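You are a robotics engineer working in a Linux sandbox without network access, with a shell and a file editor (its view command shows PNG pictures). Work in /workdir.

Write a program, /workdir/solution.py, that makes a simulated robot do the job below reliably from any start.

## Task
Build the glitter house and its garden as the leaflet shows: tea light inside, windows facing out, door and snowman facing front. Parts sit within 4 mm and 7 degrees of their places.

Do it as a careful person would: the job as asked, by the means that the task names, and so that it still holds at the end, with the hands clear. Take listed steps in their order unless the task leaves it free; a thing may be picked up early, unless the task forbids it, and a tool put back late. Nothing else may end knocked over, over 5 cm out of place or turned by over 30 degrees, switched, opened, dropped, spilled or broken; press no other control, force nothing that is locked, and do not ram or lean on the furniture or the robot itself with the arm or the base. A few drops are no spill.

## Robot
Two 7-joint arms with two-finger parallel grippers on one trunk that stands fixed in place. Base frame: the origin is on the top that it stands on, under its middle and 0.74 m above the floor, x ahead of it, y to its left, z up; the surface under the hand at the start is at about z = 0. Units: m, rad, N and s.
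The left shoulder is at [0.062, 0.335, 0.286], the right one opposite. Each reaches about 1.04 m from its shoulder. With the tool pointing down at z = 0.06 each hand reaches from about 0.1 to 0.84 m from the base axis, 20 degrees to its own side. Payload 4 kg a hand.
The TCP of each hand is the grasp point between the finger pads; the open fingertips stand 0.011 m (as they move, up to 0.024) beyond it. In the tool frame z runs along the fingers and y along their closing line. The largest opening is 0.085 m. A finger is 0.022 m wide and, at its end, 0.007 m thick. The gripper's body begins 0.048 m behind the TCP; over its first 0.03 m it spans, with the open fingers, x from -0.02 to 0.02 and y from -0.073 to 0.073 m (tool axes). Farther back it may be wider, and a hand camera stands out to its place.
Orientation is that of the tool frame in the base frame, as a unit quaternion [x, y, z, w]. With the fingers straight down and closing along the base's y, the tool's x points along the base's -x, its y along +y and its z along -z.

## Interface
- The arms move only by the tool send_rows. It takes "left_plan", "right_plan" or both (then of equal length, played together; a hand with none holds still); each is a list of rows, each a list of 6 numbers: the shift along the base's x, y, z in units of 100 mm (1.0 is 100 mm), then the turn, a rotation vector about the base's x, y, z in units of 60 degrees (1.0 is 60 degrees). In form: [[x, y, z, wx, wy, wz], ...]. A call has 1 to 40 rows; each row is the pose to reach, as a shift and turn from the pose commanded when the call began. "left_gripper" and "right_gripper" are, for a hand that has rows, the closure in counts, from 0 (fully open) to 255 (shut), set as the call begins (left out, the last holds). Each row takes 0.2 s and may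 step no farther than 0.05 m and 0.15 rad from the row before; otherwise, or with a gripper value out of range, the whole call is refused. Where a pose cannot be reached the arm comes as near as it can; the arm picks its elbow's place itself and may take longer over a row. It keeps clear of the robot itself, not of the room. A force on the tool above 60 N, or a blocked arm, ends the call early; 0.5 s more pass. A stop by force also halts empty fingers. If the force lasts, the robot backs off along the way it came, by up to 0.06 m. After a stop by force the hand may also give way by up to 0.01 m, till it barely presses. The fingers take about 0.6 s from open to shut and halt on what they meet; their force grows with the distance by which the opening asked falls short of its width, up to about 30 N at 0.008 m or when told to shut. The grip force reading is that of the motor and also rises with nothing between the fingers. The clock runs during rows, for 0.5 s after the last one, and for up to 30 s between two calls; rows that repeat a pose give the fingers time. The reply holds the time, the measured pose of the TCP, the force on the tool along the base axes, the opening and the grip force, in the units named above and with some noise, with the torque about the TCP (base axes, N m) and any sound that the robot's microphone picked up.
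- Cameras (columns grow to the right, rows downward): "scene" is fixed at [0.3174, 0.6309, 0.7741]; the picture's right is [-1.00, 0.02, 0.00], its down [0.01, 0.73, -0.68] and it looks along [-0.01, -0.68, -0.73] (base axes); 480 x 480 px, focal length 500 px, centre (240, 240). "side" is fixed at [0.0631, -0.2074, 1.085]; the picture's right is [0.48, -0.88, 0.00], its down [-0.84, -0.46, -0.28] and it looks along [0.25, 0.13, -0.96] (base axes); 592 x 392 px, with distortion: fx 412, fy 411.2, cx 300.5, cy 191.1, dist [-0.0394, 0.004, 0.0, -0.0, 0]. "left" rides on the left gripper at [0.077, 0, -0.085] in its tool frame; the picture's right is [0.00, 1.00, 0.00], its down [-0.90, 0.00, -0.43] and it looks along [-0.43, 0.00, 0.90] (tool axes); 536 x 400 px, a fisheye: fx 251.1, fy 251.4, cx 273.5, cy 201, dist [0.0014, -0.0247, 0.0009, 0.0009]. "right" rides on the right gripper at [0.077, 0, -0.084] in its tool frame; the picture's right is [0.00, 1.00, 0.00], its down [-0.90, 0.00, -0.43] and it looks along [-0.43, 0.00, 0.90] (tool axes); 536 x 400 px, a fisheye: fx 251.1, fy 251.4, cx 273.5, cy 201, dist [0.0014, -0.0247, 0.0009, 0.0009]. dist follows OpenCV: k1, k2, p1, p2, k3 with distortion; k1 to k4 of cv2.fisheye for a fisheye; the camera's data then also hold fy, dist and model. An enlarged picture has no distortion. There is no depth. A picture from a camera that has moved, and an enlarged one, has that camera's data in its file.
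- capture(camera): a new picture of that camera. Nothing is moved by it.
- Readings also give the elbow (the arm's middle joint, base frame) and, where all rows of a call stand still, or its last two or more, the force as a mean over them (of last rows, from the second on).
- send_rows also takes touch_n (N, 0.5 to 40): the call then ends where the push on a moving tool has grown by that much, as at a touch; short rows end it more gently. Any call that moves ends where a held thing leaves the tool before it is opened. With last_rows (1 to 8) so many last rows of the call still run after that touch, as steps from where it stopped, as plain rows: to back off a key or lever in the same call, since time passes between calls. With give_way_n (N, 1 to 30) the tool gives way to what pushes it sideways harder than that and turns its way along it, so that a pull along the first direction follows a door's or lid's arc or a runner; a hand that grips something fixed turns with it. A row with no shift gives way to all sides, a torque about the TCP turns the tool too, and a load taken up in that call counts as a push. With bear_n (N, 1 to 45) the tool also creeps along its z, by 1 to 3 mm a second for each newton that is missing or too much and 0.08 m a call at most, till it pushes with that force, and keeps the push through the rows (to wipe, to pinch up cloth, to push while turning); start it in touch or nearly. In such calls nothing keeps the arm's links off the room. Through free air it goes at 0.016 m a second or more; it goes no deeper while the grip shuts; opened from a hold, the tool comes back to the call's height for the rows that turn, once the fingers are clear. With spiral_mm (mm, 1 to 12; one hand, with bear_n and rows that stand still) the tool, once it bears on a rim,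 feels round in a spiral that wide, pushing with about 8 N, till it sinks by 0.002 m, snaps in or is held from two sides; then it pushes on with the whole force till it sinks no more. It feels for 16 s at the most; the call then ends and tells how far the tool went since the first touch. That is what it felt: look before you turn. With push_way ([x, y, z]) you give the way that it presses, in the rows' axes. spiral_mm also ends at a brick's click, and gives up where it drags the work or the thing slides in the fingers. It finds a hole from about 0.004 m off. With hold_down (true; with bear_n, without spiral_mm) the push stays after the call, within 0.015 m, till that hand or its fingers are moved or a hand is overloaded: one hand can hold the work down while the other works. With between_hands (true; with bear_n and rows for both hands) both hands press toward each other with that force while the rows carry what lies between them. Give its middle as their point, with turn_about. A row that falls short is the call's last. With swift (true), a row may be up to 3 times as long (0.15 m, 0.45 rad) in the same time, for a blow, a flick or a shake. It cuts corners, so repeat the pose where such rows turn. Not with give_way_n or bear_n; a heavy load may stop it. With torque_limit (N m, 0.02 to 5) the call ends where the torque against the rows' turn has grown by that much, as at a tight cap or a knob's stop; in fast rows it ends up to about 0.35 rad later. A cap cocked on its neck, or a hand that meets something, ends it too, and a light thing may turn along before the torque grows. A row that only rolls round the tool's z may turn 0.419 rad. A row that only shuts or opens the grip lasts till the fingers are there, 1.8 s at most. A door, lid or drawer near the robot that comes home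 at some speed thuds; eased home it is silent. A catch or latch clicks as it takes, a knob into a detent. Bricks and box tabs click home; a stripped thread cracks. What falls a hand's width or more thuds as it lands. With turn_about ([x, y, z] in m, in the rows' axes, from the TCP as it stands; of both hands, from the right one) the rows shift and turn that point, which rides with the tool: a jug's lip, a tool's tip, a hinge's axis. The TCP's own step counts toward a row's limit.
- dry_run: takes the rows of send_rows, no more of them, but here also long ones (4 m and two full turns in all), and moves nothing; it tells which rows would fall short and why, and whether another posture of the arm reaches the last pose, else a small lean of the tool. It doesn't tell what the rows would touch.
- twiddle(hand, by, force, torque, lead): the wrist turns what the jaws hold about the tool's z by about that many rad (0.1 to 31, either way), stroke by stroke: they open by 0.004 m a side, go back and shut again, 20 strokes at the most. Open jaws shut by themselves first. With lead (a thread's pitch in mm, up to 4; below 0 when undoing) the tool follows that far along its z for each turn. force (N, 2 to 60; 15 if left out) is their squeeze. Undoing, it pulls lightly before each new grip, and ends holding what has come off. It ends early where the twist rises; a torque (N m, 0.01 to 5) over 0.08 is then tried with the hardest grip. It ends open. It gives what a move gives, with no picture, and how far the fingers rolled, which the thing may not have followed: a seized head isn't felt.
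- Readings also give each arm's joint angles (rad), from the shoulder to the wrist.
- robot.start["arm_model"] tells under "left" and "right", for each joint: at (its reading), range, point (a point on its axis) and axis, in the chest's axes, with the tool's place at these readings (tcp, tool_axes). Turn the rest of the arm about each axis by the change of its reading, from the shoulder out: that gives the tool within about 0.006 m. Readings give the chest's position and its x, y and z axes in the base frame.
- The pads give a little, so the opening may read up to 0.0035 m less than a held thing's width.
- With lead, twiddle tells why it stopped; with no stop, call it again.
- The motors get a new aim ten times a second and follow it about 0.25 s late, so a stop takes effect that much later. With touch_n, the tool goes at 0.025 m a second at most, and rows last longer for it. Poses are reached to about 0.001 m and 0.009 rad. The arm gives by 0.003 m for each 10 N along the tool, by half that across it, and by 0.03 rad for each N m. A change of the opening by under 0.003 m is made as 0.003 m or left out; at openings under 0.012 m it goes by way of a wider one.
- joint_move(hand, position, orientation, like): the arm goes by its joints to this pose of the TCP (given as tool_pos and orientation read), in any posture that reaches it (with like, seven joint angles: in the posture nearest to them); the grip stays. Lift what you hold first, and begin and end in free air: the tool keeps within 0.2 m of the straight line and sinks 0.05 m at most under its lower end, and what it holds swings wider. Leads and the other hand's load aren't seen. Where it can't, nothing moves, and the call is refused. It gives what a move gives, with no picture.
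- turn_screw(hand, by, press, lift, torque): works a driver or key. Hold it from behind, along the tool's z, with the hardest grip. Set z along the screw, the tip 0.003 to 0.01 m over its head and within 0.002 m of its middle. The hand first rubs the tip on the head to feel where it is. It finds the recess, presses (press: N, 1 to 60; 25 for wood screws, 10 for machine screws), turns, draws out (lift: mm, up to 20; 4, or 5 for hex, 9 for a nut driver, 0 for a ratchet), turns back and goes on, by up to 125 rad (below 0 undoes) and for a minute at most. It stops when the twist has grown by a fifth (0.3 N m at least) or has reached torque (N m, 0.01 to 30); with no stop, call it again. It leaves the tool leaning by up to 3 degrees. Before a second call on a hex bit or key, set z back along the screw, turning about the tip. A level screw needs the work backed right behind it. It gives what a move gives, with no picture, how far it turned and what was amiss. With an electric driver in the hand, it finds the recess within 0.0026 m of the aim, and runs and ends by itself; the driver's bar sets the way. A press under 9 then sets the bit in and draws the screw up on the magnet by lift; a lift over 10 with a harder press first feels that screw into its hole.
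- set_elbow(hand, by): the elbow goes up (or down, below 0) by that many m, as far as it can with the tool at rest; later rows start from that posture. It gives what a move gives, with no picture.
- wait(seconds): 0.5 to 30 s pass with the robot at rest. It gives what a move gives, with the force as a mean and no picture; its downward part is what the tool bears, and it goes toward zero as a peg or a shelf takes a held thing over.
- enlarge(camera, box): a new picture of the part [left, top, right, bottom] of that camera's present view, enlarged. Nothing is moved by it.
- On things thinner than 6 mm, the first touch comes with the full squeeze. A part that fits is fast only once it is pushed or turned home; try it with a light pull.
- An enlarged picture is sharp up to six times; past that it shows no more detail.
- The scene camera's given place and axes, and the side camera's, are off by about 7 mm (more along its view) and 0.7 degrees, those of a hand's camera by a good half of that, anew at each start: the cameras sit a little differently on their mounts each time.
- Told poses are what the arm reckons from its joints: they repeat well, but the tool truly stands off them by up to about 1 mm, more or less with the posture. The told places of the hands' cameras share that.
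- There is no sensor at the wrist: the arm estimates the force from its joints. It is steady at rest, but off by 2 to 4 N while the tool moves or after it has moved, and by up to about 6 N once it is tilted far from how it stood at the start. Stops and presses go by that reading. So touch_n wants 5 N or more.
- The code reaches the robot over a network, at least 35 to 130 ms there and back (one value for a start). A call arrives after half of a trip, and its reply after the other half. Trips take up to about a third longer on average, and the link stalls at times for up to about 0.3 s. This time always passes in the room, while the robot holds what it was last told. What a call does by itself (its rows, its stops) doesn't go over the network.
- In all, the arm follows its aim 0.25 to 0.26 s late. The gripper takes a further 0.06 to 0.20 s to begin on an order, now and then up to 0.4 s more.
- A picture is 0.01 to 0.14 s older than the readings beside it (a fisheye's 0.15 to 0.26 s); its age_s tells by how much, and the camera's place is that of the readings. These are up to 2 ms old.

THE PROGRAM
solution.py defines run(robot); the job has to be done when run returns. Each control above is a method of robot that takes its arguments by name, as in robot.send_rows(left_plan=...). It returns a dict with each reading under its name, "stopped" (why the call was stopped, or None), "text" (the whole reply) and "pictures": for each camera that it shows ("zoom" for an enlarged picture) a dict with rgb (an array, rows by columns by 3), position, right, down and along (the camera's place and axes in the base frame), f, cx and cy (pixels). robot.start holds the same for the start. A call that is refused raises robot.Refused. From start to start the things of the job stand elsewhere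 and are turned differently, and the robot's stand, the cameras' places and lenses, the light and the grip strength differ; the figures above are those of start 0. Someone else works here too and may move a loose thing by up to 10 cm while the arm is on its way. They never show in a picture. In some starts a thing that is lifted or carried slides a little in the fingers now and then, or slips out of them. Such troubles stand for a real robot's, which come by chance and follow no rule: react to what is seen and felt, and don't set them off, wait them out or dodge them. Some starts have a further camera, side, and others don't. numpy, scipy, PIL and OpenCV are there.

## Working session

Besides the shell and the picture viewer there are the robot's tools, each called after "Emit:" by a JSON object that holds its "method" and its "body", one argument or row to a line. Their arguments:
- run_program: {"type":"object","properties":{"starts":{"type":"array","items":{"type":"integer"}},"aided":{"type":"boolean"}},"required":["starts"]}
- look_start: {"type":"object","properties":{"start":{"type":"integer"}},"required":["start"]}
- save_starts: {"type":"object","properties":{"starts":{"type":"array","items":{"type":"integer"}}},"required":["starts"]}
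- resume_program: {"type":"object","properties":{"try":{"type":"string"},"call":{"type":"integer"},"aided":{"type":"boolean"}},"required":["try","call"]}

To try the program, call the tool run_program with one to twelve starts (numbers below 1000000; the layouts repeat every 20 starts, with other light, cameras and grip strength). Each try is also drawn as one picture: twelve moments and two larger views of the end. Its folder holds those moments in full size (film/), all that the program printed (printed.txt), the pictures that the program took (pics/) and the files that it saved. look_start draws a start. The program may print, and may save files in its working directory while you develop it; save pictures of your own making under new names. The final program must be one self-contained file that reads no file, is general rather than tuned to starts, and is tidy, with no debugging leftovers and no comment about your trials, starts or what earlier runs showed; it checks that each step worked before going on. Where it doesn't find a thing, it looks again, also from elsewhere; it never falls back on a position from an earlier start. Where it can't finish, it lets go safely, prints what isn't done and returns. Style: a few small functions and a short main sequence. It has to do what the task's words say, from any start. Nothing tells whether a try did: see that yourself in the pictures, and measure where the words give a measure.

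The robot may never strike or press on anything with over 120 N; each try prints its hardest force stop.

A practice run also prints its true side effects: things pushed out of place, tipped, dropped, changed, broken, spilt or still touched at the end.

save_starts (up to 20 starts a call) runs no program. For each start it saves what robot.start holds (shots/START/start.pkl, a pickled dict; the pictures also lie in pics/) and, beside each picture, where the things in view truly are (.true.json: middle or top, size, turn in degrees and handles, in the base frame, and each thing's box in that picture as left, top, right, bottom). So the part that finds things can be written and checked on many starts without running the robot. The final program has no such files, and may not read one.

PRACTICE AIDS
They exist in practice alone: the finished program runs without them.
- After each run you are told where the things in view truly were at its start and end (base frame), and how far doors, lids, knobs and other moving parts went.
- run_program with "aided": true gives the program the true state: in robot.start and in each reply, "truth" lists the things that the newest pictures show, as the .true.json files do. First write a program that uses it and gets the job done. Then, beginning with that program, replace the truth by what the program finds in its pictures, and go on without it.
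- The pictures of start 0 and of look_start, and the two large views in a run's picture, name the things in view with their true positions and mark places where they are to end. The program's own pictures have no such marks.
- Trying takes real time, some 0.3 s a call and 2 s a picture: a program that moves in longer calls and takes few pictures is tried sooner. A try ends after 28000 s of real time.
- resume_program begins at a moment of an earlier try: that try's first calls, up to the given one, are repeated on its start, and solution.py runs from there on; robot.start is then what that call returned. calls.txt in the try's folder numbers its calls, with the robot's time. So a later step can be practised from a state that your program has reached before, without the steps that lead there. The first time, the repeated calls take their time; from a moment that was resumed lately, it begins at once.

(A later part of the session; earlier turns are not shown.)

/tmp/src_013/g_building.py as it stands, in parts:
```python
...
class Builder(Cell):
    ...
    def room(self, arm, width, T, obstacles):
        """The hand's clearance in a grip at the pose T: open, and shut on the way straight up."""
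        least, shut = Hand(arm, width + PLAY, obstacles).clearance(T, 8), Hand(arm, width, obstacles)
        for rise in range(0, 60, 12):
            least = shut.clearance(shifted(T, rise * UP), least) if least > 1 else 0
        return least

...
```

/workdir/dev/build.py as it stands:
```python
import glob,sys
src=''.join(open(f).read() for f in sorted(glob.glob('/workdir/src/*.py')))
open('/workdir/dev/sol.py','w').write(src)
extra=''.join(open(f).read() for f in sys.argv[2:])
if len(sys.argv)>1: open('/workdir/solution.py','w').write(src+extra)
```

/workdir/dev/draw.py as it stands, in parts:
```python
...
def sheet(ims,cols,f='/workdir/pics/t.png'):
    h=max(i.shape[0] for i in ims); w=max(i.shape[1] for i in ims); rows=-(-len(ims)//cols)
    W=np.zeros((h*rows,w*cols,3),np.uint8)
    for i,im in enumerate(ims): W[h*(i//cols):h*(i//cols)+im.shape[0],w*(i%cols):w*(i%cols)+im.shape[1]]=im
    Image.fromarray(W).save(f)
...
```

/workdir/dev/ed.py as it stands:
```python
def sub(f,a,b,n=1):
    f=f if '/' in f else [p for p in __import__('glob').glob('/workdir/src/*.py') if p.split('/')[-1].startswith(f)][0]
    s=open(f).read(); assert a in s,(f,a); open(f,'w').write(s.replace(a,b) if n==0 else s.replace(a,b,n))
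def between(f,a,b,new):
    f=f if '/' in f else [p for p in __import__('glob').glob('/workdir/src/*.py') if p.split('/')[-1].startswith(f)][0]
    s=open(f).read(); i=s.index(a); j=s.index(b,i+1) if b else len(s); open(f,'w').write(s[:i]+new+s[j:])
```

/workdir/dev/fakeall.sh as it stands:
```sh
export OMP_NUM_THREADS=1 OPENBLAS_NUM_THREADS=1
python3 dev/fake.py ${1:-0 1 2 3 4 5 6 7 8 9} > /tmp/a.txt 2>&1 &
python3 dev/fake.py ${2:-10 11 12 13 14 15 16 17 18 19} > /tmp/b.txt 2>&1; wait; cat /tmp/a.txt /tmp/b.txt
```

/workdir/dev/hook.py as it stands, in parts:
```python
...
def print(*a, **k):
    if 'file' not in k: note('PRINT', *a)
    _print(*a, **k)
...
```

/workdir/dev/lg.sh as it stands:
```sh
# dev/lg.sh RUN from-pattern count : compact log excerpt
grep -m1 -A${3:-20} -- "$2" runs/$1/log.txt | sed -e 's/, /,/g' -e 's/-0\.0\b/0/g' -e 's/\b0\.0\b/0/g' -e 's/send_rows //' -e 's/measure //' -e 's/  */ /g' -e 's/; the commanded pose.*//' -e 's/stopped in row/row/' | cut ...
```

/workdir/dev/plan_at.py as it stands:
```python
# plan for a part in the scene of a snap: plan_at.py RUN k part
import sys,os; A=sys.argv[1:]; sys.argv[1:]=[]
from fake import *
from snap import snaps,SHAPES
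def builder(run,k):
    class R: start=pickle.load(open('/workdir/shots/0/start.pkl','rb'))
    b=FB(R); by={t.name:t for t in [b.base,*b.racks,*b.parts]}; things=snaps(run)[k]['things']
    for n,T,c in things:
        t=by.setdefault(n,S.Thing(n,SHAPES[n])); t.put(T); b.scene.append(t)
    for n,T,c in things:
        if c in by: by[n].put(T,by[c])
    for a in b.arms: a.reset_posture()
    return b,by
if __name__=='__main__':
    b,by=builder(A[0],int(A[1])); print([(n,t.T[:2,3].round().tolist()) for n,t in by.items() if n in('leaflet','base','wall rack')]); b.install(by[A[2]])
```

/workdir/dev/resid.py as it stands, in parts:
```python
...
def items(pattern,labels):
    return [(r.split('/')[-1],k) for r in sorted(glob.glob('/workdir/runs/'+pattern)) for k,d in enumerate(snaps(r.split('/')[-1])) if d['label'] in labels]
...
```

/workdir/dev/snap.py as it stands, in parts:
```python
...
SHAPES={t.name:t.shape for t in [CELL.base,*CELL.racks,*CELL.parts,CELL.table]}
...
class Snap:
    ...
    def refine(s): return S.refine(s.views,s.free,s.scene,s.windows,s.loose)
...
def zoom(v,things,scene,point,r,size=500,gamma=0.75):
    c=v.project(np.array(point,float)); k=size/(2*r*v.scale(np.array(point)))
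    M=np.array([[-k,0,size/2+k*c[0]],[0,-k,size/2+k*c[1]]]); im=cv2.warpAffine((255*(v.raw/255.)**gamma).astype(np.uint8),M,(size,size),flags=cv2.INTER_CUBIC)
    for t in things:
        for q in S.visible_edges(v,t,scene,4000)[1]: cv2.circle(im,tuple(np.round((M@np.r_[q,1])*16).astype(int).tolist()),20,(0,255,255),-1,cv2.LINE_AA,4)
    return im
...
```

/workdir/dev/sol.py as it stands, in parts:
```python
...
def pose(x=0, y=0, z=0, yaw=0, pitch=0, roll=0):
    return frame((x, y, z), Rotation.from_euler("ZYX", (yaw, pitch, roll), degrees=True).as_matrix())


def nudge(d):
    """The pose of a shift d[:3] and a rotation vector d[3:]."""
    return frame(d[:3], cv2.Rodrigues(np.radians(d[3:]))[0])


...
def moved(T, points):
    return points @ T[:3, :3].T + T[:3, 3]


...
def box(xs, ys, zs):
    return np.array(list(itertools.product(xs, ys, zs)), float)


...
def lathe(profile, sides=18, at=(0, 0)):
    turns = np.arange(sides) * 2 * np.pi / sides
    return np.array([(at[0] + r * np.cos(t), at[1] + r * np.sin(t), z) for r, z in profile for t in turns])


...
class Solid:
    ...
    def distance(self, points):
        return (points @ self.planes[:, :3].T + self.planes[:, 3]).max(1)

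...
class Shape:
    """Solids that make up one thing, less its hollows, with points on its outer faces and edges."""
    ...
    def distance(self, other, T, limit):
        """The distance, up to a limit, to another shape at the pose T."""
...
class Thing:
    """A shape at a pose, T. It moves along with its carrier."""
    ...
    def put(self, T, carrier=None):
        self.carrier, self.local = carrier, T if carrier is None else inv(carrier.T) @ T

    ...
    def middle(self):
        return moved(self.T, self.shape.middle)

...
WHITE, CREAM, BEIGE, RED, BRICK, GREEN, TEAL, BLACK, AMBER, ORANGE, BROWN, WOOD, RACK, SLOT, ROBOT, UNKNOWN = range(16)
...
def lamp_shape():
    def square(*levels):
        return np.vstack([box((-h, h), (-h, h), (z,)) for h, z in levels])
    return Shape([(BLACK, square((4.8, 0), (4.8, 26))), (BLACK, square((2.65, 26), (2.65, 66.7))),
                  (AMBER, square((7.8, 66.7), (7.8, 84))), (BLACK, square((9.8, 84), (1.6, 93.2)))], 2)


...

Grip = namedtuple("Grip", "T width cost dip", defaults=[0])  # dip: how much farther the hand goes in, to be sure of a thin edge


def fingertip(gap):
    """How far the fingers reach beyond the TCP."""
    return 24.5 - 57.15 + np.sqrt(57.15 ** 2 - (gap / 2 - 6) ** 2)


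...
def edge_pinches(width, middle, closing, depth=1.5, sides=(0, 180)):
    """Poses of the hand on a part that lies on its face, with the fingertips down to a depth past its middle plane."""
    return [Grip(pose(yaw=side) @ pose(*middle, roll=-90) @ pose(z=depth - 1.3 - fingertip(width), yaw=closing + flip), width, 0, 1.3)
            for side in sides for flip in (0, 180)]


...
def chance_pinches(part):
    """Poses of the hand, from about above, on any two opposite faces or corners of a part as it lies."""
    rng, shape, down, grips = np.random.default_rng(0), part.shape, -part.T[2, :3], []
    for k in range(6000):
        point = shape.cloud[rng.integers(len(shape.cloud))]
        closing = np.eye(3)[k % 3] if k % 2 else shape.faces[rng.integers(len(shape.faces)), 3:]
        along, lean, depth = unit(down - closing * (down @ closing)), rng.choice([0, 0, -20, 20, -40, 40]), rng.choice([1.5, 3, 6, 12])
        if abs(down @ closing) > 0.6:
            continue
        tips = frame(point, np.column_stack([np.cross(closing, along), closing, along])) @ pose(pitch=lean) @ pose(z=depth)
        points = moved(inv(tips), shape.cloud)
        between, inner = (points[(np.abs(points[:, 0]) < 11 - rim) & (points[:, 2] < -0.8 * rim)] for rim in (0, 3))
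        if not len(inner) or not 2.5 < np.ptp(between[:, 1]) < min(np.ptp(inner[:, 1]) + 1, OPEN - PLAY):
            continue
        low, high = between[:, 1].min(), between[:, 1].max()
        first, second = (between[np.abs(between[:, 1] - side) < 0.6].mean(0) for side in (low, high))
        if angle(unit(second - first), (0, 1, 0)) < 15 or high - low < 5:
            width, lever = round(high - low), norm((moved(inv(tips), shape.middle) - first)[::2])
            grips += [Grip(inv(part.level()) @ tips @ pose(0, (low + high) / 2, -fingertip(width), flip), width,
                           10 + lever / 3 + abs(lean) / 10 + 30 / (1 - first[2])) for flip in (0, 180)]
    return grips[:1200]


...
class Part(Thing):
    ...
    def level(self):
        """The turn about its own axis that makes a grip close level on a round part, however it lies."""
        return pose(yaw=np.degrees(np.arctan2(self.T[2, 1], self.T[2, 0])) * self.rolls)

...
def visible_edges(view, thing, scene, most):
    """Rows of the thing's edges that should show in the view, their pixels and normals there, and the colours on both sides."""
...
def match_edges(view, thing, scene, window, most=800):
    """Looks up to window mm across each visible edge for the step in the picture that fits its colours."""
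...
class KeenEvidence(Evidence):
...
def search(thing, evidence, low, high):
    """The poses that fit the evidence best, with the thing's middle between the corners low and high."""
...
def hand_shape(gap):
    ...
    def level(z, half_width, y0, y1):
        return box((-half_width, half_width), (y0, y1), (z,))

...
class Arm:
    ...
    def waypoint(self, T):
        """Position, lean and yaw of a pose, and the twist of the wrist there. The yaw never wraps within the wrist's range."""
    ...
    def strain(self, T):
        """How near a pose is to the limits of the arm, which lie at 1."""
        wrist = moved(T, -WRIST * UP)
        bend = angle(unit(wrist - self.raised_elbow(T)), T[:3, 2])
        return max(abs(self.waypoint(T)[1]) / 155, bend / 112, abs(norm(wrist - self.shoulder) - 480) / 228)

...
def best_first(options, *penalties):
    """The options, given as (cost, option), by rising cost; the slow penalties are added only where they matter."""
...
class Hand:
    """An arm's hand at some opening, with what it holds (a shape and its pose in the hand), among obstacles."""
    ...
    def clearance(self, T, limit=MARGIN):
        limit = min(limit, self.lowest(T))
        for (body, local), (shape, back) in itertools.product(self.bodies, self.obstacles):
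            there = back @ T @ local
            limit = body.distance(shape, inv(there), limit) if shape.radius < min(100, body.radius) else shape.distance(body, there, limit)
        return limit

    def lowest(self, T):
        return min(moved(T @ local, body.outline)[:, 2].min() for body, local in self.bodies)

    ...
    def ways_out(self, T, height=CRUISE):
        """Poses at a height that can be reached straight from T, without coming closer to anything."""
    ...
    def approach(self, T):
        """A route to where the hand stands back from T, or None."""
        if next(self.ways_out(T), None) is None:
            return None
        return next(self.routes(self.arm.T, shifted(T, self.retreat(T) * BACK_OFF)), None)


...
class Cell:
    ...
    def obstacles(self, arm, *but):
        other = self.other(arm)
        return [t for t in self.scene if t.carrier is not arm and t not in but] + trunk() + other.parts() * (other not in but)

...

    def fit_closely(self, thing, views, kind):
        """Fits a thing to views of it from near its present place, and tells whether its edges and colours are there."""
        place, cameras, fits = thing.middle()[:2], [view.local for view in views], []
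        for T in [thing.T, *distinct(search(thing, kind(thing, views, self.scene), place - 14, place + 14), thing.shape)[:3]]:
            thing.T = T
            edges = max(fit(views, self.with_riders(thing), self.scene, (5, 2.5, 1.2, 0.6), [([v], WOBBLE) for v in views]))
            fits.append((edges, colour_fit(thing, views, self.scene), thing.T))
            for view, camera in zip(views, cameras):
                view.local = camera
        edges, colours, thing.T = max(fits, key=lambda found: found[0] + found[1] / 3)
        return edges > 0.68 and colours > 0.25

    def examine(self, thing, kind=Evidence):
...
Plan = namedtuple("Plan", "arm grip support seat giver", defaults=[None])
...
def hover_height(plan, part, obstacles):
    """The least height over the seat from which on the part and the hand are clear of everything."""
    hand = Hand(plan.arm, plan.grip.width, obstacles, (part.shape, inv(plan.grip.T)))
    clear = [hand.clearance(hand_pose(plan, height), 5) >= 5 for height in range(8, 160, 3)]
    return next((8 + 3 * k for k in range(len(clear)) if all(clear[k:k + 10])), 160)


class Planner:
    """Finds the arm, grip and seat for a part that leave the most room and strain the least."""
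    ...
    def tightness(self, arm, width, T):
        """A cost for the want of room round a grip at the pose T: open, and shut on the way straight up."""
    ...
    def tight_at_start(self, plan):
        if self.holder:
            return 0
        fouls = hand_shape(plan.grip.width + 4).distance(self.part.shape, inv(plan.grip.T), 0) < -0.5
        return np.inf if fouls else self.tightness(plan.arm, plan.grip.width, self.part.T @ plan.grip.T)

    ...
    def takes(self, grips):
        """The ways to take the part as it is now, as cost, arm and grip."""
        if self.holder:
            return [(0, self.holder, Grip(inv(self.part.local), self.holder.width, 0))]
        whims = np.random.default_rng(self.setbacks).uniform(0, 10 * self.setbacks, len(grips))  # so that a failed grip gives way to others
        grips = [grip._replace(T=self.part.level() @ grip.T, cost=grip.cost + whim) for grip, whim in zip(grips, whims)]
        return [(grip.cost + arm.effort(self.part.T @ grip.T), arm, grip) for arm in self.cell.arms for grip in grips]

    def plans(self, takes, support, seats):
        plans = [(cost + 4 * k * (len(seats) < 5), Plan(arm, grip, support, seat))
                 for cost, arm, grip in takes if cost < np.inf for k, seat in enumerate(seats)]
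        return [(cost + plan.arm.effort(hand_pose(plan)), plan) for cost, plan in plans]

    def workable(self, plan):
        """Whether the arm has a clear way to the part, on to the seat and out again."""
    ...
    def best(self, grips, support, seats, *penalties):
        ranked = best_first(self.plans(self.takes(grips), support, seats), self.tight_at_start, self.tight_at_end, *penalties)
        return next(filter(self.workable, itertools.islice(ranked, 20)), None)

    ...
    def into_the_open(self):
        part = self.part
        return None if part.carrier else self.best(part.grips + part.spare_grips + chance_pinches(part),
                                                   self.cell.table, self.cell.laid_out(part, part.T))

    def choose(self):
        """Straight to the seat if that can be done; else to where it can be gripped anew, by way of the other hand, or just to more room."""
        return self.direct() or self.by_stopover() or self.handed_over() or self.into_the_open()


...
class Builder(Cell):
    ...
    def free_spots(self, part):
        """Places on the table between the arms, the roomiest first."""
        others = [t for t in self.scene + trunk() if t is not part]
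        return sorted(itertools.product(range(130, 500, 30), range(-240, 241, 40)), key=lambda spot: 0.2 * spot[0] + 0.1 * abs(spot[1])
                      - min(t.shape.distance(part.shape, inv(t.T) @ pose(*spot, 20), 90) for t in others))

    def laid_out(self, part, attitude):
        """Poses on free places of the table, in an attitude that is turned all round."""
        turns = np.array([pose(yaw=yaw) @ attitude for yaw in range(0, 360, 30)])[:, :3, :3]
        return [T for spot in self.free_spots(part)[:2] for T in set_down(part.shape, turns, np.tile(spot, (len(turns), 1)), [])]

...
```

```bash
cd /workdir/dev; export OMP_NUM_THREADS=1; cat > exstat.py <<'E'
import re,glob,numpy as np,sys,cv2
rows=[]
for f in sorted(glob.glob('/workdir/runs/02[4-9]_*/log.txt')):
    for l in open(f):
        m=re.search(r'#(\d+) examine ([a-z ]+) ([\d.]+) (\d)v (\w+) col ([\d.]+) .*true\[(.*?)\] y.* t([\d.]+)/([\d.]+)',l)
        if m and m[4]=='2':
            d=np.linalg.norm(eval(m[7])); t=abs(float(m[8])-float(m[9]))
            rows.append((f.split('/')[-2],int(m[1]),m[2],float(m[3]),float(m[6]),m[5],d<5 and t<10,round(d),round(t)))
print(len(rows))
print('true, refused'); [print('  ',*r[:5],*r[7:]) for r in rows if r[6] and r[5]=='False']
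print('wrong, high'); [print('  ',*r[:6],*r[7:]) for r in rows if not r[6] and r[3]>0.55 and r[4]>0.15]
import collections
by=collections.defaultdict(list)
for r in rows:
    if r[6]: by[r[2].replace('left ','').replace('right ','')].append(r[3])
print({k:(len(v),np.percentile(v,[0,10,50]).round(2).tolist()) for k,v in by.items()})
E
python3 exstat.py; cat > _v.py <<'E'
from snap import *
ims=[]
for run,k in (('027_start130',134),('027_start131',98),('027_start134',108)):
    s=Snap(run,k); t=s.by['street lamp']; print(s.refine())
    for v in s.views: ims.append(zoom(v,[t],s.scene,t.middle(),52,500,0.5))
sheet(ims,3)
E
python3 _v.py
```

```text
447
true, refused
   024_start80 9 snowman head 0.66 0.67 1 0
   026_start96 133 street lamp 0.64 0.55 2 1
   026_start96 141 street lamp 0.63 0.52 1 0
   027_start130 134 street lamp 0.66 0.61 1 0
   027_start130 140 street lamp 0.66 0.64 1 0
   027_start131 98 street lamp 0.64 0.52 2 0
   027_start131 104 street lamp 0.62 0.58 2 1
   027_start134 40 door wall 0.92 0.24 2 1
   027_start134 46 door wall 0.9 0.23 2 1
   027_start134 108 street lamp 0.65 0.57 1 0
   027_start134 114 street lamp 0.63 0.49 2 0
   027_start139 87 street lamp 0.67 0.65 1 0
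wrong, high
   026_start106 201 left fence 0.63 0.82 False 10 14
   026_start109 114 snowman head 0.71 0.98 True 84 70
   026_start109 122 left fence 0.61 0.78 False 140 1
   026_start113 111 snowman head 0.58 0.83 False 5 30
   026_start113 115 snowman head 0.58 0.96 False 139 102
   026_start80 116 left fence 0.57 0.93 False 163 2
   026_start80 118 left fence 0.66 0.89 False 151 77
   026_start80 120 left fence 0.64 0.75 False 165 72
   026_start92 122 left fence 0.58 0.94 False 7 6
   027_start121 149 snowman head 0.76 0.98 True 200 37
   027_start131 108 street lamp 0.65 0.98 False 344 87
   027_start134 135 snowman head 0.78 0.98 True 156 69
{'roof': (34, [0.78, 0.82, 0.87]), 'tea light': (38, [0.74, 0.79, 0.84]), 'snowman body': (39, [0.73, 0.86, 0.96]), 'snowman head': (47, [0.66, 0.85, 0.91]), 'fence': (15, [0.78, 0.8, 0.88]), 'wall': (16, [0.86, 0.88, 0.96]), 'base': (8, [0.66, 0.66, 0.7]), 'green tree half': (15, [0.79, 0.86, 0.91]), 'back wall': (7, [0.83, 0.88, 0.93]), 'teal tree half': (15, [0.69, 0.86, 0.91]), 'street lamp': (15, [0.62, 0.63, 0.66]), 'door wall': (6, [0.74, 0.82, 0.93])}
[np.float64(0.628668171557562)]
[np.float64(0.6429404900816803)]
[np.float64(0.637434554973822)]
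```

View /workdir/pics/t.png

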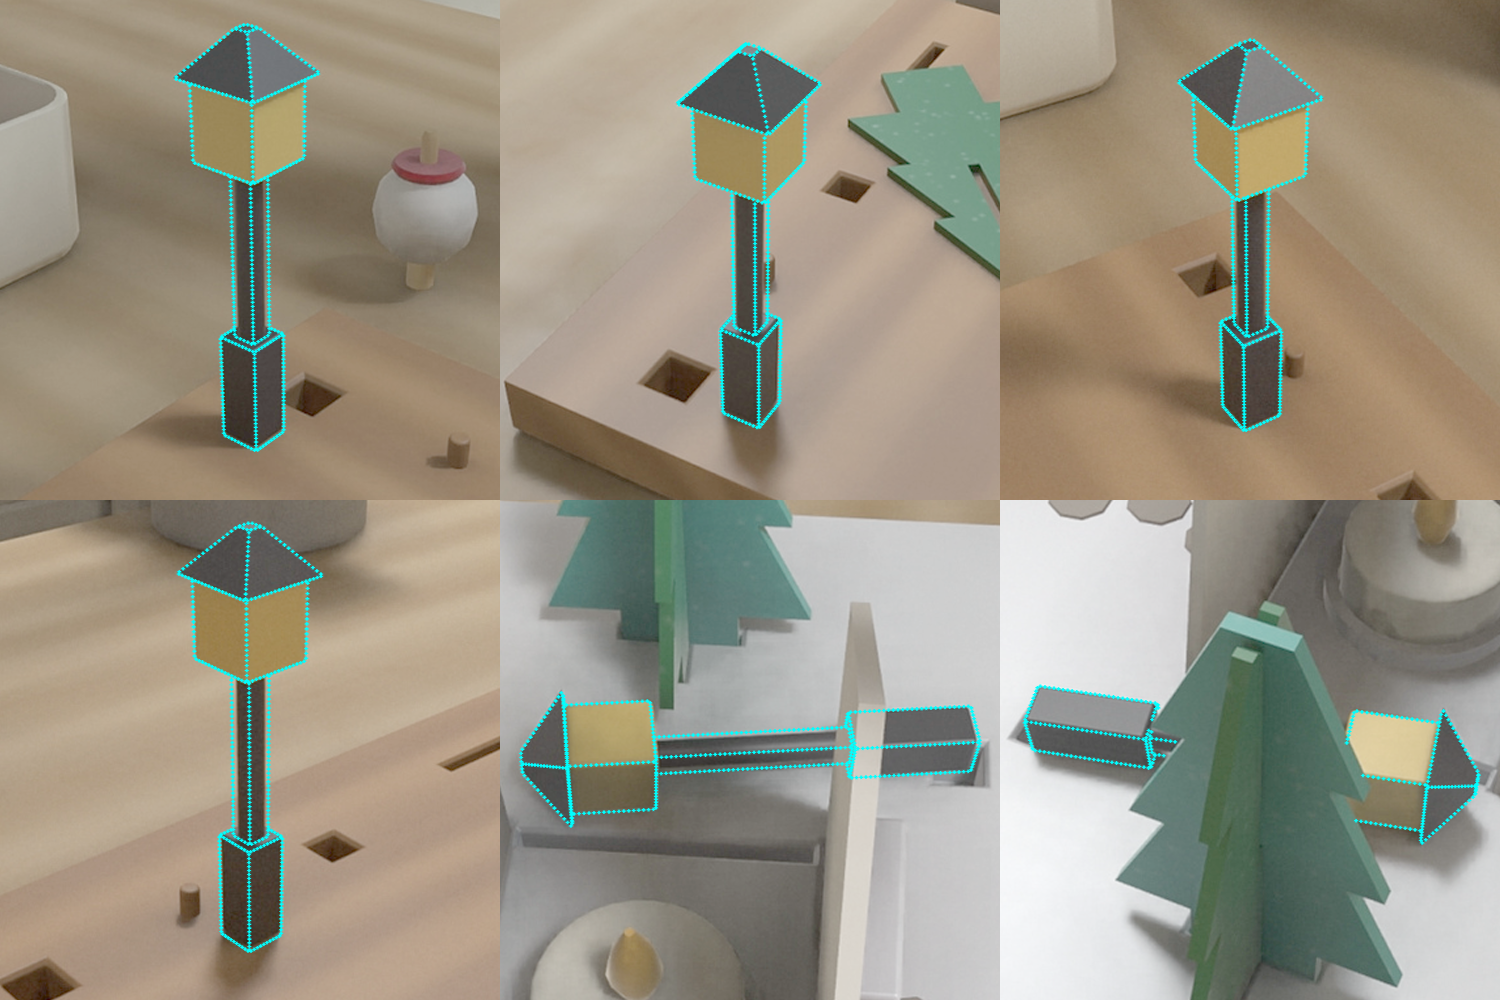

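```bash
cd /workdir/dev; export OMP_NUM_THREADS=1; cat > _v.py <<'E'
from snap import *
import snap
for r in (2.5,2.75,3,3.25):
    def square(*levels): return np.vstack([S.box((-h, h), (-h, h), (z,)) for h, z in levels])
    SHAPES['street lamp']=S.Shape([(S.BLACK, square((4.8, 0), (4.8, 26))), (S.BLACK, S.lathe([(r, 26), (r, 66.7)],12)),(S.AMBER, square((7.8, 66.7), (7.8, 84))), (S.BLACK, square((9.8, 84), (1.6, 93.2)))], 2)
    print(r,[round(float(Snap(run,k).refine()[0]),2) for run,k in (('027_start130',134),('027_start131',98),('027_start134',108))])
ims=[]
for run,k in (('027_start121',149),('027_start134',135),('026_start109',114)):
    s=Snap(run,k); t=s.by['snowman head']; print(s.refine(),t.middle().round())
    for v in s.views: ims.append(zoom(v,[t],s.scene,t.middle(),40,250,0.7))
sheet(ims,6)
E
python3 _v.py
```

```text
2.5 [0.75, 0.76, 0.66]
2.75 [0.78, 0.82, 0.74]
3 [0.77, 0.82, 0.7]
3.25 [0.73, 0.74, 0.68]
[np.float64(0.6417112299465241)] [285.  13.  26.]
[np.float64(0.7640750670241286)] [222. -19.  21.]
[np.float64(0.665938864628821)] [350. -63.  37.]
```

View /workdir/pics/t.png

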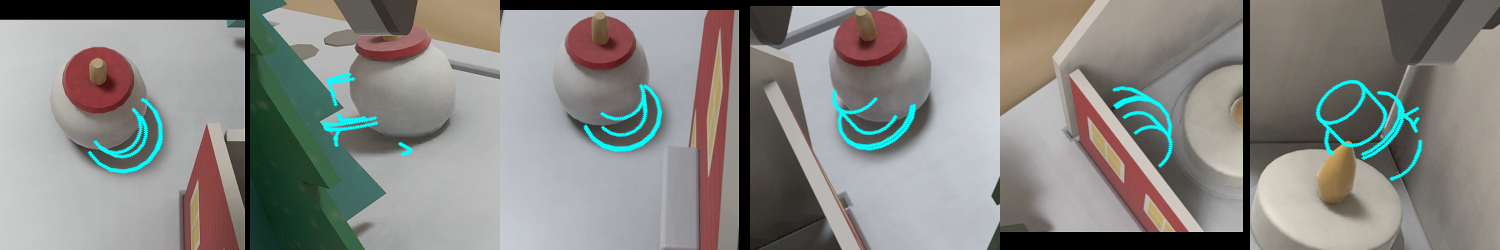

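```bash
cd /workdir/dev; export OMP_NUM_THREADS=1; cat > _e.py <<'E'
from ed import *
sub('b','(BLACK, square((2.65, 26), (2.65, 66.7)))','(BLACK, lathe([(2.8, 26), (2.8, 66.7)], 12))')
E
python3 _e.py; python3 build.py; cat > _v.py <<'E'
from snap import *
import re,glob
from multiprocessing import Pool
jobs=[]
for f in sorted(glob.glob('/workdir/runs/02[4-9]_*/log.txt')):
    for l in open(f):
        m=re.search(r'#(\d+) examine ([a-z ]+) ([\d.]+) (\d)v (\w+) col ([\d.]+) (\[.*?\]) true\[(.*?)\] y.* t([\d.]+)/([\d.]+)',l)
        if m and m[4]=='2' and float(m[3])>0.55:
            d=np.linalg.norm(eval(m[8])); t=abs(float(m[9])-float(m[10]))
            if d<5 and t<10 or d>20: jobs.append((f.split('/')[-2],int(m[1]),m[2],eval(m[7]),d<5))
def one(j):
    run,k,name,v,ok=j; s=Snap(run,k); t=s.by[name]; t.T=S.nudge(np.array(v)); sh=max(s.refine())
    q=np.concatenate([S.match_edges(v,t,s.scene,0.6)[3] for v in s.views]); n=len(q)
    alone=sum(len(S.visible_edges(v,t,[t],800)[0]) for v in s.views)
    return name.replace('left ','').replace('right ',''),ok,sh,q.mean(),np.percentile(q,70) if n else 0,n/alone
with Pool(2) as P: R_=P.map(one,jobs,8)
for name in sorted({r[0] for r in R_}):
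    a=np.array([r[2:] for r in R_ if r[0]==name and r[1]]); print(name,len(a),'min',a.min(0).round(2),'med',np.median(a,0).round(2))
    for r in R_:
        if r[0]==name and not r[1]: print('     false',np.round(r[2:],2))
E
time python3 _v.py
```

```text
back wall 7 min [0.82 0.49 0.7  0.88] med [0.93 0.63 0.79 0.98]
base 8 min [0.73 0.51 0.77 0.59] med [0.81 0.55 0.81 0.74]
door wall 6 min [0.75 0.48 0.63 0.89] med [0.93 0.65 0.84 0.92]
fence 15 min [0.89 0.36 0.47 0.83] med [0.93 0.47 0.63 0.86]
     false [0.45 0.18 0.19 1.  ]
     false [0.61 0.27 0.4  0.4 ]
     false [0.73 0.44 0.78 0.97]
     false [0.58 0.25 0.26 0.96]
green tree half 15 min [0.79 0.29 0.34 0.62] med [0.91 0.45 0.56 0.99]
roof 34 min [0.78 0.44 0.65 0.81] med [0.86 0.53 0.76 1.  ]
snowman body 39 min [0.74 0.37 0.48 0.89] med [0.96 0.49 0.65 1.  ]
snowman head 47 min [0.8  0.37 0.56 0.84] med [0.91 0.47 0.7  1.  ]
     false [0.72 0.28 0.37 0.5 ]
     false [0.61 0.2  0.22 0.76]
     false [0.79 0.43 0.59 0.24]
     false [0.79 0.4  0.58 0.52]
street lamp 15 min [0.68 0.4  0.55 0.81] med [0.81 0.44 0.69 1.  ]
     false [0.51 0.2  0.26 0.17]
     false [0.5  0.42 0.69 0.03]
     false [0.7  0.38 0.64 0.08]
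     false [0.72 0.2  0.22 0.03]
tea light 38 min [0.72 0.42 0.61 0.67] med [0.84 0.52 0.72 1.  ]
teal tree half 15 min [0.85 0.39 0.5  0.62] med [0.92 0.49 0.64 0.96]
wall 16 min [0.87 0.48 0.64 0.51] med [0.95 0.61 0.82 0.9 ]
real	0m40.272s
user	1m9.984s
sys	0m7.061s
```

```bash
cd /workdir/dev; export OMP_NUM_THREADS=1; cat > _e.py <<'E'
from ed import *
sub('f','''        return edges > 0.68 and colours > 0.25
''','''        shown, whole = (sum(len(visible_edges(view, thing, scene, 800)[0]) for view in views) for scene in (self.scene, [thing]))
        doubt = 0.35 * (1 - shown / (whole + 1)) * (kind is KeenEvidence)  # a shadow in a corner can pass for a thing that is half hidden
        return edges > 0.66 + doubt and colours > 0.15
''')
E
python3 _e.py; python3 build.py; cd ..; for a in "121 back.wall" "125 left.wall" "130 right.green" "134 right.wall" "138 back.wall" "138 left.fence" "139 right.teal"; do set -- $a; echo "== $a"; awk "/PRINT $2.*left the tool/{f=1} f{print} f&&/GAVE UP/{exit}" runs/027_start$1/log.txt | grep "examine $2.* 2v True\|choose\|RAISED" | head -9 | sed -e 's/, /,/g' -e 's/fit_closely //' -e 's/examine [a-z ]*//' | cut -c13-150; done
```

```text
== 121 back.wall
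#27 0.93 2v True col 0.76 [434.3,168.1,27.2,-89.8,-19.7,-37.0] true[0.0,-0.4,0.6] y-11.0/-11 t90/89.8
choose HANDOVER [back wall right on table lean 36/45 grip [16.0,-11.0,94.0]] back wall left on base lean 45/30 grip [0.0,0.0,93.0]
#33 0.94 2v True col 0.89 [394.7,78.3,26.7,-81.2,39.8,13.5] true[0.4,-1.0,0.4] y-17.0/-18 t90/90.1
choose back wall NONE
== 125 left.wall
#35 0.89 2v True col 0.82 [383.9,173.7,22.0,44.2,-98.8,-95.6] true[-0.4,-0.9,-0.3] y-130.0/-130 t91/91.0
choose left wall NONE
== 130 right.green
#130 0.85 2v True col 0.53 [255.6,-234.4,20.4,85.5,33.0,32.4] true[0.4,1.4,-0.4] y-138.0/42 t90/90.1
choose right green tree half NONE
== 134 right.wall
#67 0.98 2v True col 0.80 [342.5,42.6,13.2,87.1,23.6,-14.2] true[-0.4,-0.8,0.8] y6.0/6 t90/90.0
choose right wall right on table lean 0/0 grip [-3.0,6.0,36.0]
choose right wall NONE
== 138 back.wall
#20 0.97 2v True col 0.74 [384.7,312.7,21.5,-12.6,130.9,-108.6] true[-0.7,0.4,1.2] y-167.0/-167 t100/100.4
choose back wall NONE
== 138 left.fence
#160 0.94 2v True col 0.88 [203.0,275.2,0.3,-4.0,125.3,-125.0] true[-0.6,1.7,1.7] y-176.0/-176 t90/90.1
choose left fence NONE
== 139 right.teal
#83 0.89 2v True col 0.67 [253.6,-152.8,19.4,98.6,-52.1,-84.6] true[-0.0,-0.4,-0.2] y97.0/-83 t97/97.0
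choose right teal tree half NONE
```

```bash
cd /workdir/dev; export OMP_NUM_THREADS=1; cat > t_nogrip.py <<'E'
import sys; B=sys.argv[1:]; sys.argv[1:]=[]
from plan_at import *
from multiprocessing import Pool
import io,contextlib,collections
C=[('027_start121',33,'back wall',[394.7,78.3,26.7,-81.2,39.8,13.5]),('027_start125',35,'left wall',[383.9,173.7,22.0,44.2,-98.8,-95.6]),
('027_start130',130,'right green tree half',[255.6,-234.4,20.4,85.5,33.0,32.4]),('027_start134',67,'right wall',None),('027_start138',20,'back wall',[384.7,312.7,21.5,-12.6,130.9,-108.6]),
('027_start138',160,'left fence',[203.0,275.2,0.3,-4.0,125.3,-125.0]),('027_start139',83,'right teal tree half',[253.6,-152.8,19.4,98.6,-52.1,-84.6])]
def one(c):
  o=io.StringIO()
  with contextlib.redirect_stdout(o):
    run,k,name,v=c; b,by=builder(run,k); p=by[name]
    p.put(S.nudge(np.array(v)) if v else S.pose(130,79,1.5,153,0,90)@S.pose(z=-36))
    G=p.grips+p.spare_grips+S.chance_pinches(p); P=S.Planner(b,p,0); rows=[]; why=collections.Counter()
    for c,arm,g in P.takes(G):
        T=p.T@g.T
        if c==np.inf: why['reach']+=1; continue
        if S.Hand(arm,g.width+S.PLAY,[]).lowest(T)<-3: why['table']+=1; continue
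        r=min((round(float(S.Hand(arm,g.width+S.PLAY,[t]).clearance(T,8)),1),t.name) for t in P.obstacles[arm] if S.norm(t.middle()-p.middle())<t.shape.radius+250)
        rows.append((r,round(c),g.width,S.moved(g.T,S.UP*S.fingertip(g.width)).round(),round(S.hand_shape(g.width+4).distance(p.shape,S.inv(g.T),0),1),round(P.tightness(arm,g.width,T),1) if r[0]>1 else '',arm.side))
    print(run,name,p.middle().round(),dict(why),len(rows))
    for r in sorted(rows,key=lambda r:-r[0][0])[:4]: print('  ',*r)
    P.choose()
  return o.getvalue()
with Pool(2) as P: print(*P.map(one,[C[int(i)] for i in B] or C,1),sep='')
E
time python3 t_nogrip.py
```

```text
027_start121 back wall [413. 135.  27.] {'reach': 33, 'table': 7} 4
   (-29.8, 'leaflet') 3 72 [-16.   0.  94.] 0  left
   (-29.8, 'leaflet') 5 72 [-16.   0.  94.] 0  left
   (-29.8, 'leaflet') 22 72 [-16.   0.  94.] 0  right
   (-29.8, 'leaflet') 22 72 [-16.   0.  94.] 0  right
    NO PLAN back wall 2 [413. 135.  27.]
027_start125 left wall [356. 197.  21.] {'table': 78, 'reach': 887} 1611
   (5.8, 'wall rack') 26 72 [-12.  -1.  36.] 0 28.3 left
   (5.8, 'wall rack') 25 72 [-12.  -1.  36.] 0 28.3 left
   (5.8, 'wall rack') 27 72 [-13.  -1.  36.] 0 29.1 left
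   (5.8, 'wall rack') 26 72 [-13.  -1.  36.] 0 29.1 left
    NO PLAN left wall 24 [356. 197.  21.]
027_start130 right green tree half [ 290. -272.   20.] {'reach': 1252, 'table': 10} 1174
   (3.0, 'left green tree half') 26 48 [ 0. -3. 52.] 0 inf left
   (2.9, 'left green tree half') 42 36 [-0. -1. 80.] 0 inf left
   (2.9, 'left green tree half') 39 36 [ 0. -1. 73.] 0 inf left
   (2.9, 'left green tree half') 43 36 [-0. -1. 76.] 0 inf left
    NO PLAN right green tree half 14 [ 290. -272.   20.]
027_start134 right wall [130.  79.   1.] {'table': 917, 'reach': 909} 750
   (4.3, 'back wall') 48 72 [15. -1. 36.] 0 inf left
   (4.3, 'back wall') 48 72 [15. -1. 36.] 0 inf left
   (4.3, 'back wall') 29 72 [15. -1. 36.] 0 inf right
   (4.3, 'back wall') 31 72 [15. -1. 36.] 0 inf right
    NO PLAN right wall 20 [130.  79.   1.]
027_start138 back wall [398. 256.  11.] {'reach': 27, 'table': 10} 7
   (-2.6, 'base') 3 72 [16.  0. 94.] 0  left
   (-2.6, 'base') 1 72 [16.  0. 94.] 0  left
   (-2.6, 'base') 4 72 [16.  0. 94.] 0  right
   (-3.1, 'leaflet') 21 72 [-16.   0.  94.] 0  left
    NO PLAN back wall 2 [398. 256.  11.]
027_start138 left fence [205. 251.   0.] {'table': 1165, 'reach': 1171} 292
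   (-5.0, 'base') 37 48 [45.  3. 24.] 0  right
   (-5.0, 'base') 37 48 [45.  3. 24.] 0  right
   (-5.0, 'base') 34 48 [45.  4. 24.] 0  right
   (-5.6, 'base') 33 48 [35.  4. 24.] 0  right
    NO PLAN left fence 26 [205. 251.   0.]
027_start139 right teal tree half [ 203. -156.   13.] {'table': 1222, 'reach': 1107} 135
   (-4.0, 'tree rack') 47 26 [ 0. -7.  1.] 0  left
   (-4.0, 'tree rack') 47 26 [ 0. -7.  1.] 0  left
   (-4.1, 'tree rack') 44 26 [ 0. -7. 11.] -0.0  left
   (-4.1, 'tree rack') 47 26 [-0. -7.  3.] 0  left
    NO PLAN right teal tree half 18 [ 203. -156.   13.]

real	1m8.833s
user	2m9.510s
sys	0m0.655s
```

```bash
cd /workdir/dev; export OMP_NUM_THREADS=1; cat > _v.py <<'E'
import sys; sys.argv[1:]=[]
from plan_at import *
import itertools
b,by=builder('027_start125',35); p=by['left wall']; p.put(S.nudge(np.array([383.9,173.7,22.0,44.2,-98.8,-95.6])))
P=S.Planner(b,p,0); G=p.grips+p.spare_grips+S.chance_pinches(p)
print(b.free_spots(p)[:4])
ranked=S.best_first(P.plans(P.takes(G),b.table,b.laid_out(p,p.T)),P.tight_at_start,P.tight_at_end)
for plan in itertools.islice(ranked,3):
    arm,grip=plan.arm,plan.grip; ob=P.obstacles[arm]; st=p.T@grip.T
    e=S.Hand(arm,grip.width+S.PLAY,ob+[S.Thing('p',p.shape,p.T)])
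    print(grip.width,arm.waypoint(st)[0].round(),e.clearance(st),len(list(e.ways_out(st))),e.approach(st) is not None,S.hover_height(plan,p,ob),P.workable(plan))
t=[(P.tight_at_start(S.Plan(a,g,None,None)),g,a) for c,a,g in P.takes(G) if c<np.inf]; t=[x for x in t if x[0]<np.inf]; print(len(t))
import collections
print(collections.Counter((g.width,round(S.Hand(a,g.width+12,[]).lowest(b.laid_out(p,p.T)[0]@g.T),1)) for _,g,a in t))
E
python3 _v.py
```

```text
[(160, 0), (160, 40), (160, -40), (130, 120)]
36
Counter({(72, np.float64(4.0)): 6, (72, np.float64(4.3)): 6, (60, np.float64(3.4)): 6, (72, np.float64(4.6)): 3, (60, np.float64(2.9)): 3, (72, np.float64(4.5)): 3, (72, np.float64(4.2)): 3, (60, np.float64(3.1)): 3, (60, np.float64(3.3)): 3})
```

```bash
cd /workdir/dev; export OMP_NUM_THREADS=1; cat >> _v.py <<'E'
_,g,a=t[0]
for seat in b.laid_out(p,p.T)[:12:2]:
    T=seat@g.T; print(a.side,a.waypoint(T)[0].round(),round(a.strain(T),2),P.tightness(a,g.width,T),min((round(float(S.Hand(a,g.width+S.PLAY,[q]).clearance(T,8)),1),q.name) for q in P.obstacles[a]))
print([ (round(x[0]),x[1].width,x[2].side) for x in t][:12])
pl=P.plans(P.takes(G),b.table,b.laid_out(p,p.T)); print(len(pl))
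E
python3 _v.py | tail -8
```

```text
left [179.  23.  17.  -1.  -1.  50.] 0.65 inf (4.0, 'back wall')
left [150.  28.  17.   0.  -1. 110.] 0.69 inf (4.0, 'back wall')
left [131.   5.  17.   1.  -0. 170.] 0.59 inf (4.0, 'back wall')
left [141. -23.  17.   1.   1. 230.] 0.82 inf (4.0, 'back wall')
left [170. -28.  17.  -0.   1. -70.] 1.15 inf (4.0, 'back wall')
left [189.  -5.  17.  -1.   0. -10.] 0.78 inf (4.0, 'back wall')
[(46, 72, 'left'), (46, 72, 'left'), (28, 72, 'left'), (28, 72, 'left'), (48, 60, 'left'), (34, 72, 'left'), (34, 72, 'left'), (29, 72, 'left'), (29, 72, 'left'), (31, 60, 'left'), (48, 72, 'left'), (48, 72, 'left')]
40536
```

```bash
cd /workdir/dev; export OMP_NUM_THREADS=1; cat > _e.py <<'E'
from ed import *
sub('b','''            grips += [Grip(inv(part.level()) @ tips @ pose(0, (low + high) / 2, -fingertip(width), flip), width,
                           10 + lever / 3 + abs(lean) / 10 + 30 / (1 - first[2])) for flip in (0, 180)]''','''            grips += [Grip(inv(part.level()) @ tips @ pose(0, (low + high) / 2, -fingertip(width) - DIP, flip), width,
                           10 + lever / 3 + abs(lean) / 10 + 30 / (1 - first[2]), DIP) for flip in (0, 180)]''')
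sub('b','''pose(z=depth - 1.3 - fingertip(width), yaw=closing + flip), width, 0, 1.3)''','''pose(z=depth - DIP - fingertip(width), yaw=closing + flip), width, 0, DIP)''')
sub('b','''Grip = namedtuple("Grip", "T width cost dip", defaults=[0])  # dip: how much farther the hand goes in, to be sure of a thin edge
''','''Grip = namedtuple("Grip", "T width cost dip", defaults=[0])
DIP = 1.3  # how much farther than planned the hand goes in, to be sure of a thin edge
''')
E
python3 _e.py; python3 build.py; python3 t_nogrip.py 1 3 | cut -c1-120;  cd ..; (bash dev/fakeall.sh > /tmp/fakeall.txt 2>&1 &) ; bash dev/lg.sh 027_start130 "#59 base" 34 150 | grep -v SHORT | tail -12
```

```text
027_start125 left wall [356. 197.  21.] {'table': 78, 'reach': 889} 1609
   (7.1, 'wall rack') 26 72 [-12.  -0.  36.] 0 12.6 left
   (7.1, 'wall rack') 25 72 [-12.  -0.  36.] 0 12.6 left
   (7.1, 'wall rack') 27 72 [-13.  -0.  36.] 0 12.9 left
   (7.1, 'wall rack') 26 72 [-13.  -0.  36.] 0 12.9 left
    left wall:l*table l2/2 r4.8/4.7 s0.65/0.55 h8 t29
027_start134 right wall [130.  79.   1.] {'table': 797, 'reach': 908} 871
   (5.6, 'back wall') 48 72 [15. -0. 36.] 0 38.7 left
   (5.6, 'back wall') 48 72 [15. -0. 36.] 0 38.7 left
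   (5.6, 'back wall') 29 72 [15. -0. 36.] 0 38.7 right
   (5.6, 'back wall') 31 72 [15. -0. 36.] 0 38.7 right
    right wall:r*table l0/0 r3.3/3.3 s0.48/0.48 h26 t21
```

```bash
cd /workdir/dev; export OMP_NUM_THREADS=1; cat > _e.py <<'E'
from ed import *
between('g','    def into_the_open(self):','ZZZ' and None,'''    def into_the_open(self):
        part = self.part
        if part.carrier:
            return None
        return self.best(part.grips + part.spare_grips + chance_pinches(part), self.cell.table, self.cell.laid_out(part, part.T))

    def choose(self):
        """Straight to the seat if that can be done; else to where it can be gripped anew, by way of the other hand, or to more room.

        A hold that has failed once is given up for a new one.
        """
        ways = [self.direct, self.by_stopover][::-1 if self.holder and self.setbacks else 1] + [self.handed_over, self.into_the_open]
        return next(filter(None, (way() for way in ways)), None)
''')
E
python3 _e.py; python3 build.py; sed -n 1,40p ../src/a_geometry.py; awk 'length>140' sol.py | wc -l; awk 'length>150' sol.py | wc -l;  awk '{print length}' sol.py | sort -n | tail -1; python3 -m pyflakes sol.py 2>&1 | head; python3 -m black --version
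```

```text
"""Builds the glitter house and its garden in the leaflet's order.

Every thing is modelled as a few convex solids. The hand cameras find the things by matching these models
to their pictures, and grips and paths are chosen by testing a model of the hand against them.
Lengths are in mm, angles in degrees unless said otherwise, poses are 4 x 4 matrices.
"""
import copy
import heapq
import itertools
from collections import Counter, namedtuple
from functools import lru_cache

import cv2
import numpy as np
from numpy.linalg import inv, norm
from scipy.ndimage import gaussian_filter1d
from scipy.spatial import ConvexHull
from scipy.spatial.transform import Rotation

UP = np.array([0.0, 0.0, 1.0])


class Trouble(Exception):
    """A step did not work out."""


class Stuck(Exception):
    """The job cannot be finished."""


class Lost(Trouble):
    """A thing is not where it was thought to be."""

    def __str__(self):
        return f"the {self.args[0].name} is not seen"


# ---------------------------------------------------------------- geometry

def frame(position, rotation=np.eye(3)):
17
3
164
python3.13: No module named pyflakes
python3.13: No module named black
```

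```bash
cd /workdir/src; awk 'length>135{print FILENAME":"FNR": "$0}' *.py | cut -c1-200
```

```text
b_models.py:16:         return np.vstack([box((x - dx / 2 - wider, x + dx / 2 + wider), (y - dy / 2 - wider, y + dy / 2 + wider), (z,)) for wider, z in levels])
b_models.py:41:     shape = Shape([(WHITE, box((-140, 140), (-85, 85), (0, BASE_TOP))), (WHITE, lathe([(23.1, 20), (23.1, 25.8)], 24, (0, 32))), *stones], 5,
b_models.py:60:         painted(CREAM, (-12, 12), (13, 55), 1), painted(GREEN, (-10, 10), (15, 53), 2), (WHITE, box((-15, 15), (-9.5, -1.5), (57, 60)))])
b_models.py:127:         grips.append(Grip(pose(*at, yaw=spin) @ pad @ pose(z=11 - fingertip(width), yaw=flip), width, cost + (lean / 15) ** 2 + abs(x) / 6))
b_models.py:140:             for k, level in enumerate(levels) for lean, spin, flip in itertools.product(range(0, 360, 15), (0, -20, 20, -35, 35), (0, 180))]
b_models.py:167:     """A way down past a rim at some height over the seat, in narrowing circles: the chamfers do not guide a part that is pushed straight."""
b_models.py:168:     return [pose(z=rim + 0.8 - 3.6 * share, yaw=60 * k) @ pose(2 - 1.1 * share, yaw=-60 * k) for k, share in enumerate(np.linspace(0, 1, 24))]
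b_models.py:227:     gables = [racked("back wall", wall_shape(GABLE, [(-20, 45), (20, 45)]), slot(0, 66, 180), pinches(3, 78), wall_rack, WALL_SLOTS[0]),
b_models.py:230:                     pinches(3, 40, (0, -7, 7)) + pinches(3, 52, (0, -7, 7), cost=6), wall_rack, place) for name, sign, place in zip(hands, (-1, 1), WALL_SLOTS[4:])]
b_models.py:231:     roof = Part("roof", roof_shape(), base, pose(0, 32, 74.5), pinches(20, 52, at=(21, 8)) + pinches(20, 60, spins=(0, 90), at=(21, 8), cost=4),
b_models.py:242:                 + pinches(15, 20, (0, 3), one_way, around, cost=4) + pinches(15, 20, (6,), one_way, around, cost=15), rests=[(0, 0), (85, 180)])
c_vision.py:281:                 distance = np.minimum(reach[v // 4, u // 4], eye[2] / np.maximum(-rays[:, 2], 0.01)) - rng.uniform(0, self.size, len(u))
c_vision.py:314:     """For a thing that has strayed: also weighs its edges against those in the views that the rest of the scene does not account for."""
c_vision.py:394:         return Rotation.from_euler("ZXZ", np.column_stack([yaws * (SKEW if standing else 180) - 90, tilts, spins * rolls]), True).as_matrix()
d_robot.py:156:                             orientation=Rotation.from_matrix(self.home[:3, :3]).as_quat().tolist(), like=[-0.17, 0.2, 0, 1.55, 0, 1.4, -1.4]))
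e_routes.py:30:             limit = body.distance(shape, inv(there), limit) if shape.radius < min(100, body.radius) else shape.distance(body, there, limit)
f_finding.py:96:                 options.append((-40 * np.log(seen + 0.005) + amiss + way + arm.effort(T) + abs(aside) / 3 + abs(slope - 42) / 4, (arm, T)))
f_finding.py:117:         if track(views, carrier + [(thing, np.multiply(thing.freedom, 0.15 if carrier else 0.3))], self.scene, [([v], WOBBLE) for v in views[1:]]):
f_finding.py:142:         doubt = 0.35 * (1 - shown / (whole + 1)) * (kind is KeenEvidence)  # a shadow in a corner can pass for a thing that is half hidden
f_finding.py:185:             share, = refine(views, [(self.base, (20, 20, 0, 0, 0, 5))], self.scene, windows, [(own, (0, 0, 0, 0.5, 0.5, 0.5)) for _, own in groups])
g_planning.py:52:         whims = np.random.default_rng(self.setbacks).uniform(0, 10 * self.setbacks, len(grips))  # so that a failed grip gives way to others
g_planning.py:72:         across = there is not None and loaded.passes(arm.line(over, low, 15), 3) and next(loaded.routes(shifted(start, LIFT * UP), over), None)
g_planning.py:102:         if angle(a[:3, 2], b[:3, 2]) < 55 or any(min(giving.distance(taking, T, 6), taking.distance(giving, inv(T), 6)) < 6 for T in between):
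g_planning.py:118:                 pairs += [(cost + 2 * j + k + self.tight_at_start(give) + self.tight_at_end(take) + give.arm.effort(part.T @ give.grip.T), plan)
h_building.py:26:         return [(self.table, self.laid_out(part, pose(roll=tilt) @ pose(yaw=90) @ inv(part.level()))) for tilt, _ in part.rests[:1 + part.rolls]]
h_building.py:83:             if turn_between(arm.T, goal) > 20 or arm.strain(end) > 1.1 or Hand(arm, arm.gap, self.obstacles(arm, self.other(arm))).clearance(end, 0) < -1:
h_building.py:96:             stations = [arm.T, *(plan.support.T @ frame(seat[:3, 3]) @ step @ frame((0, 0, 0), seat[:3, :3]) @ plan.grip.T for step in (pose(z=height), *way))]
```

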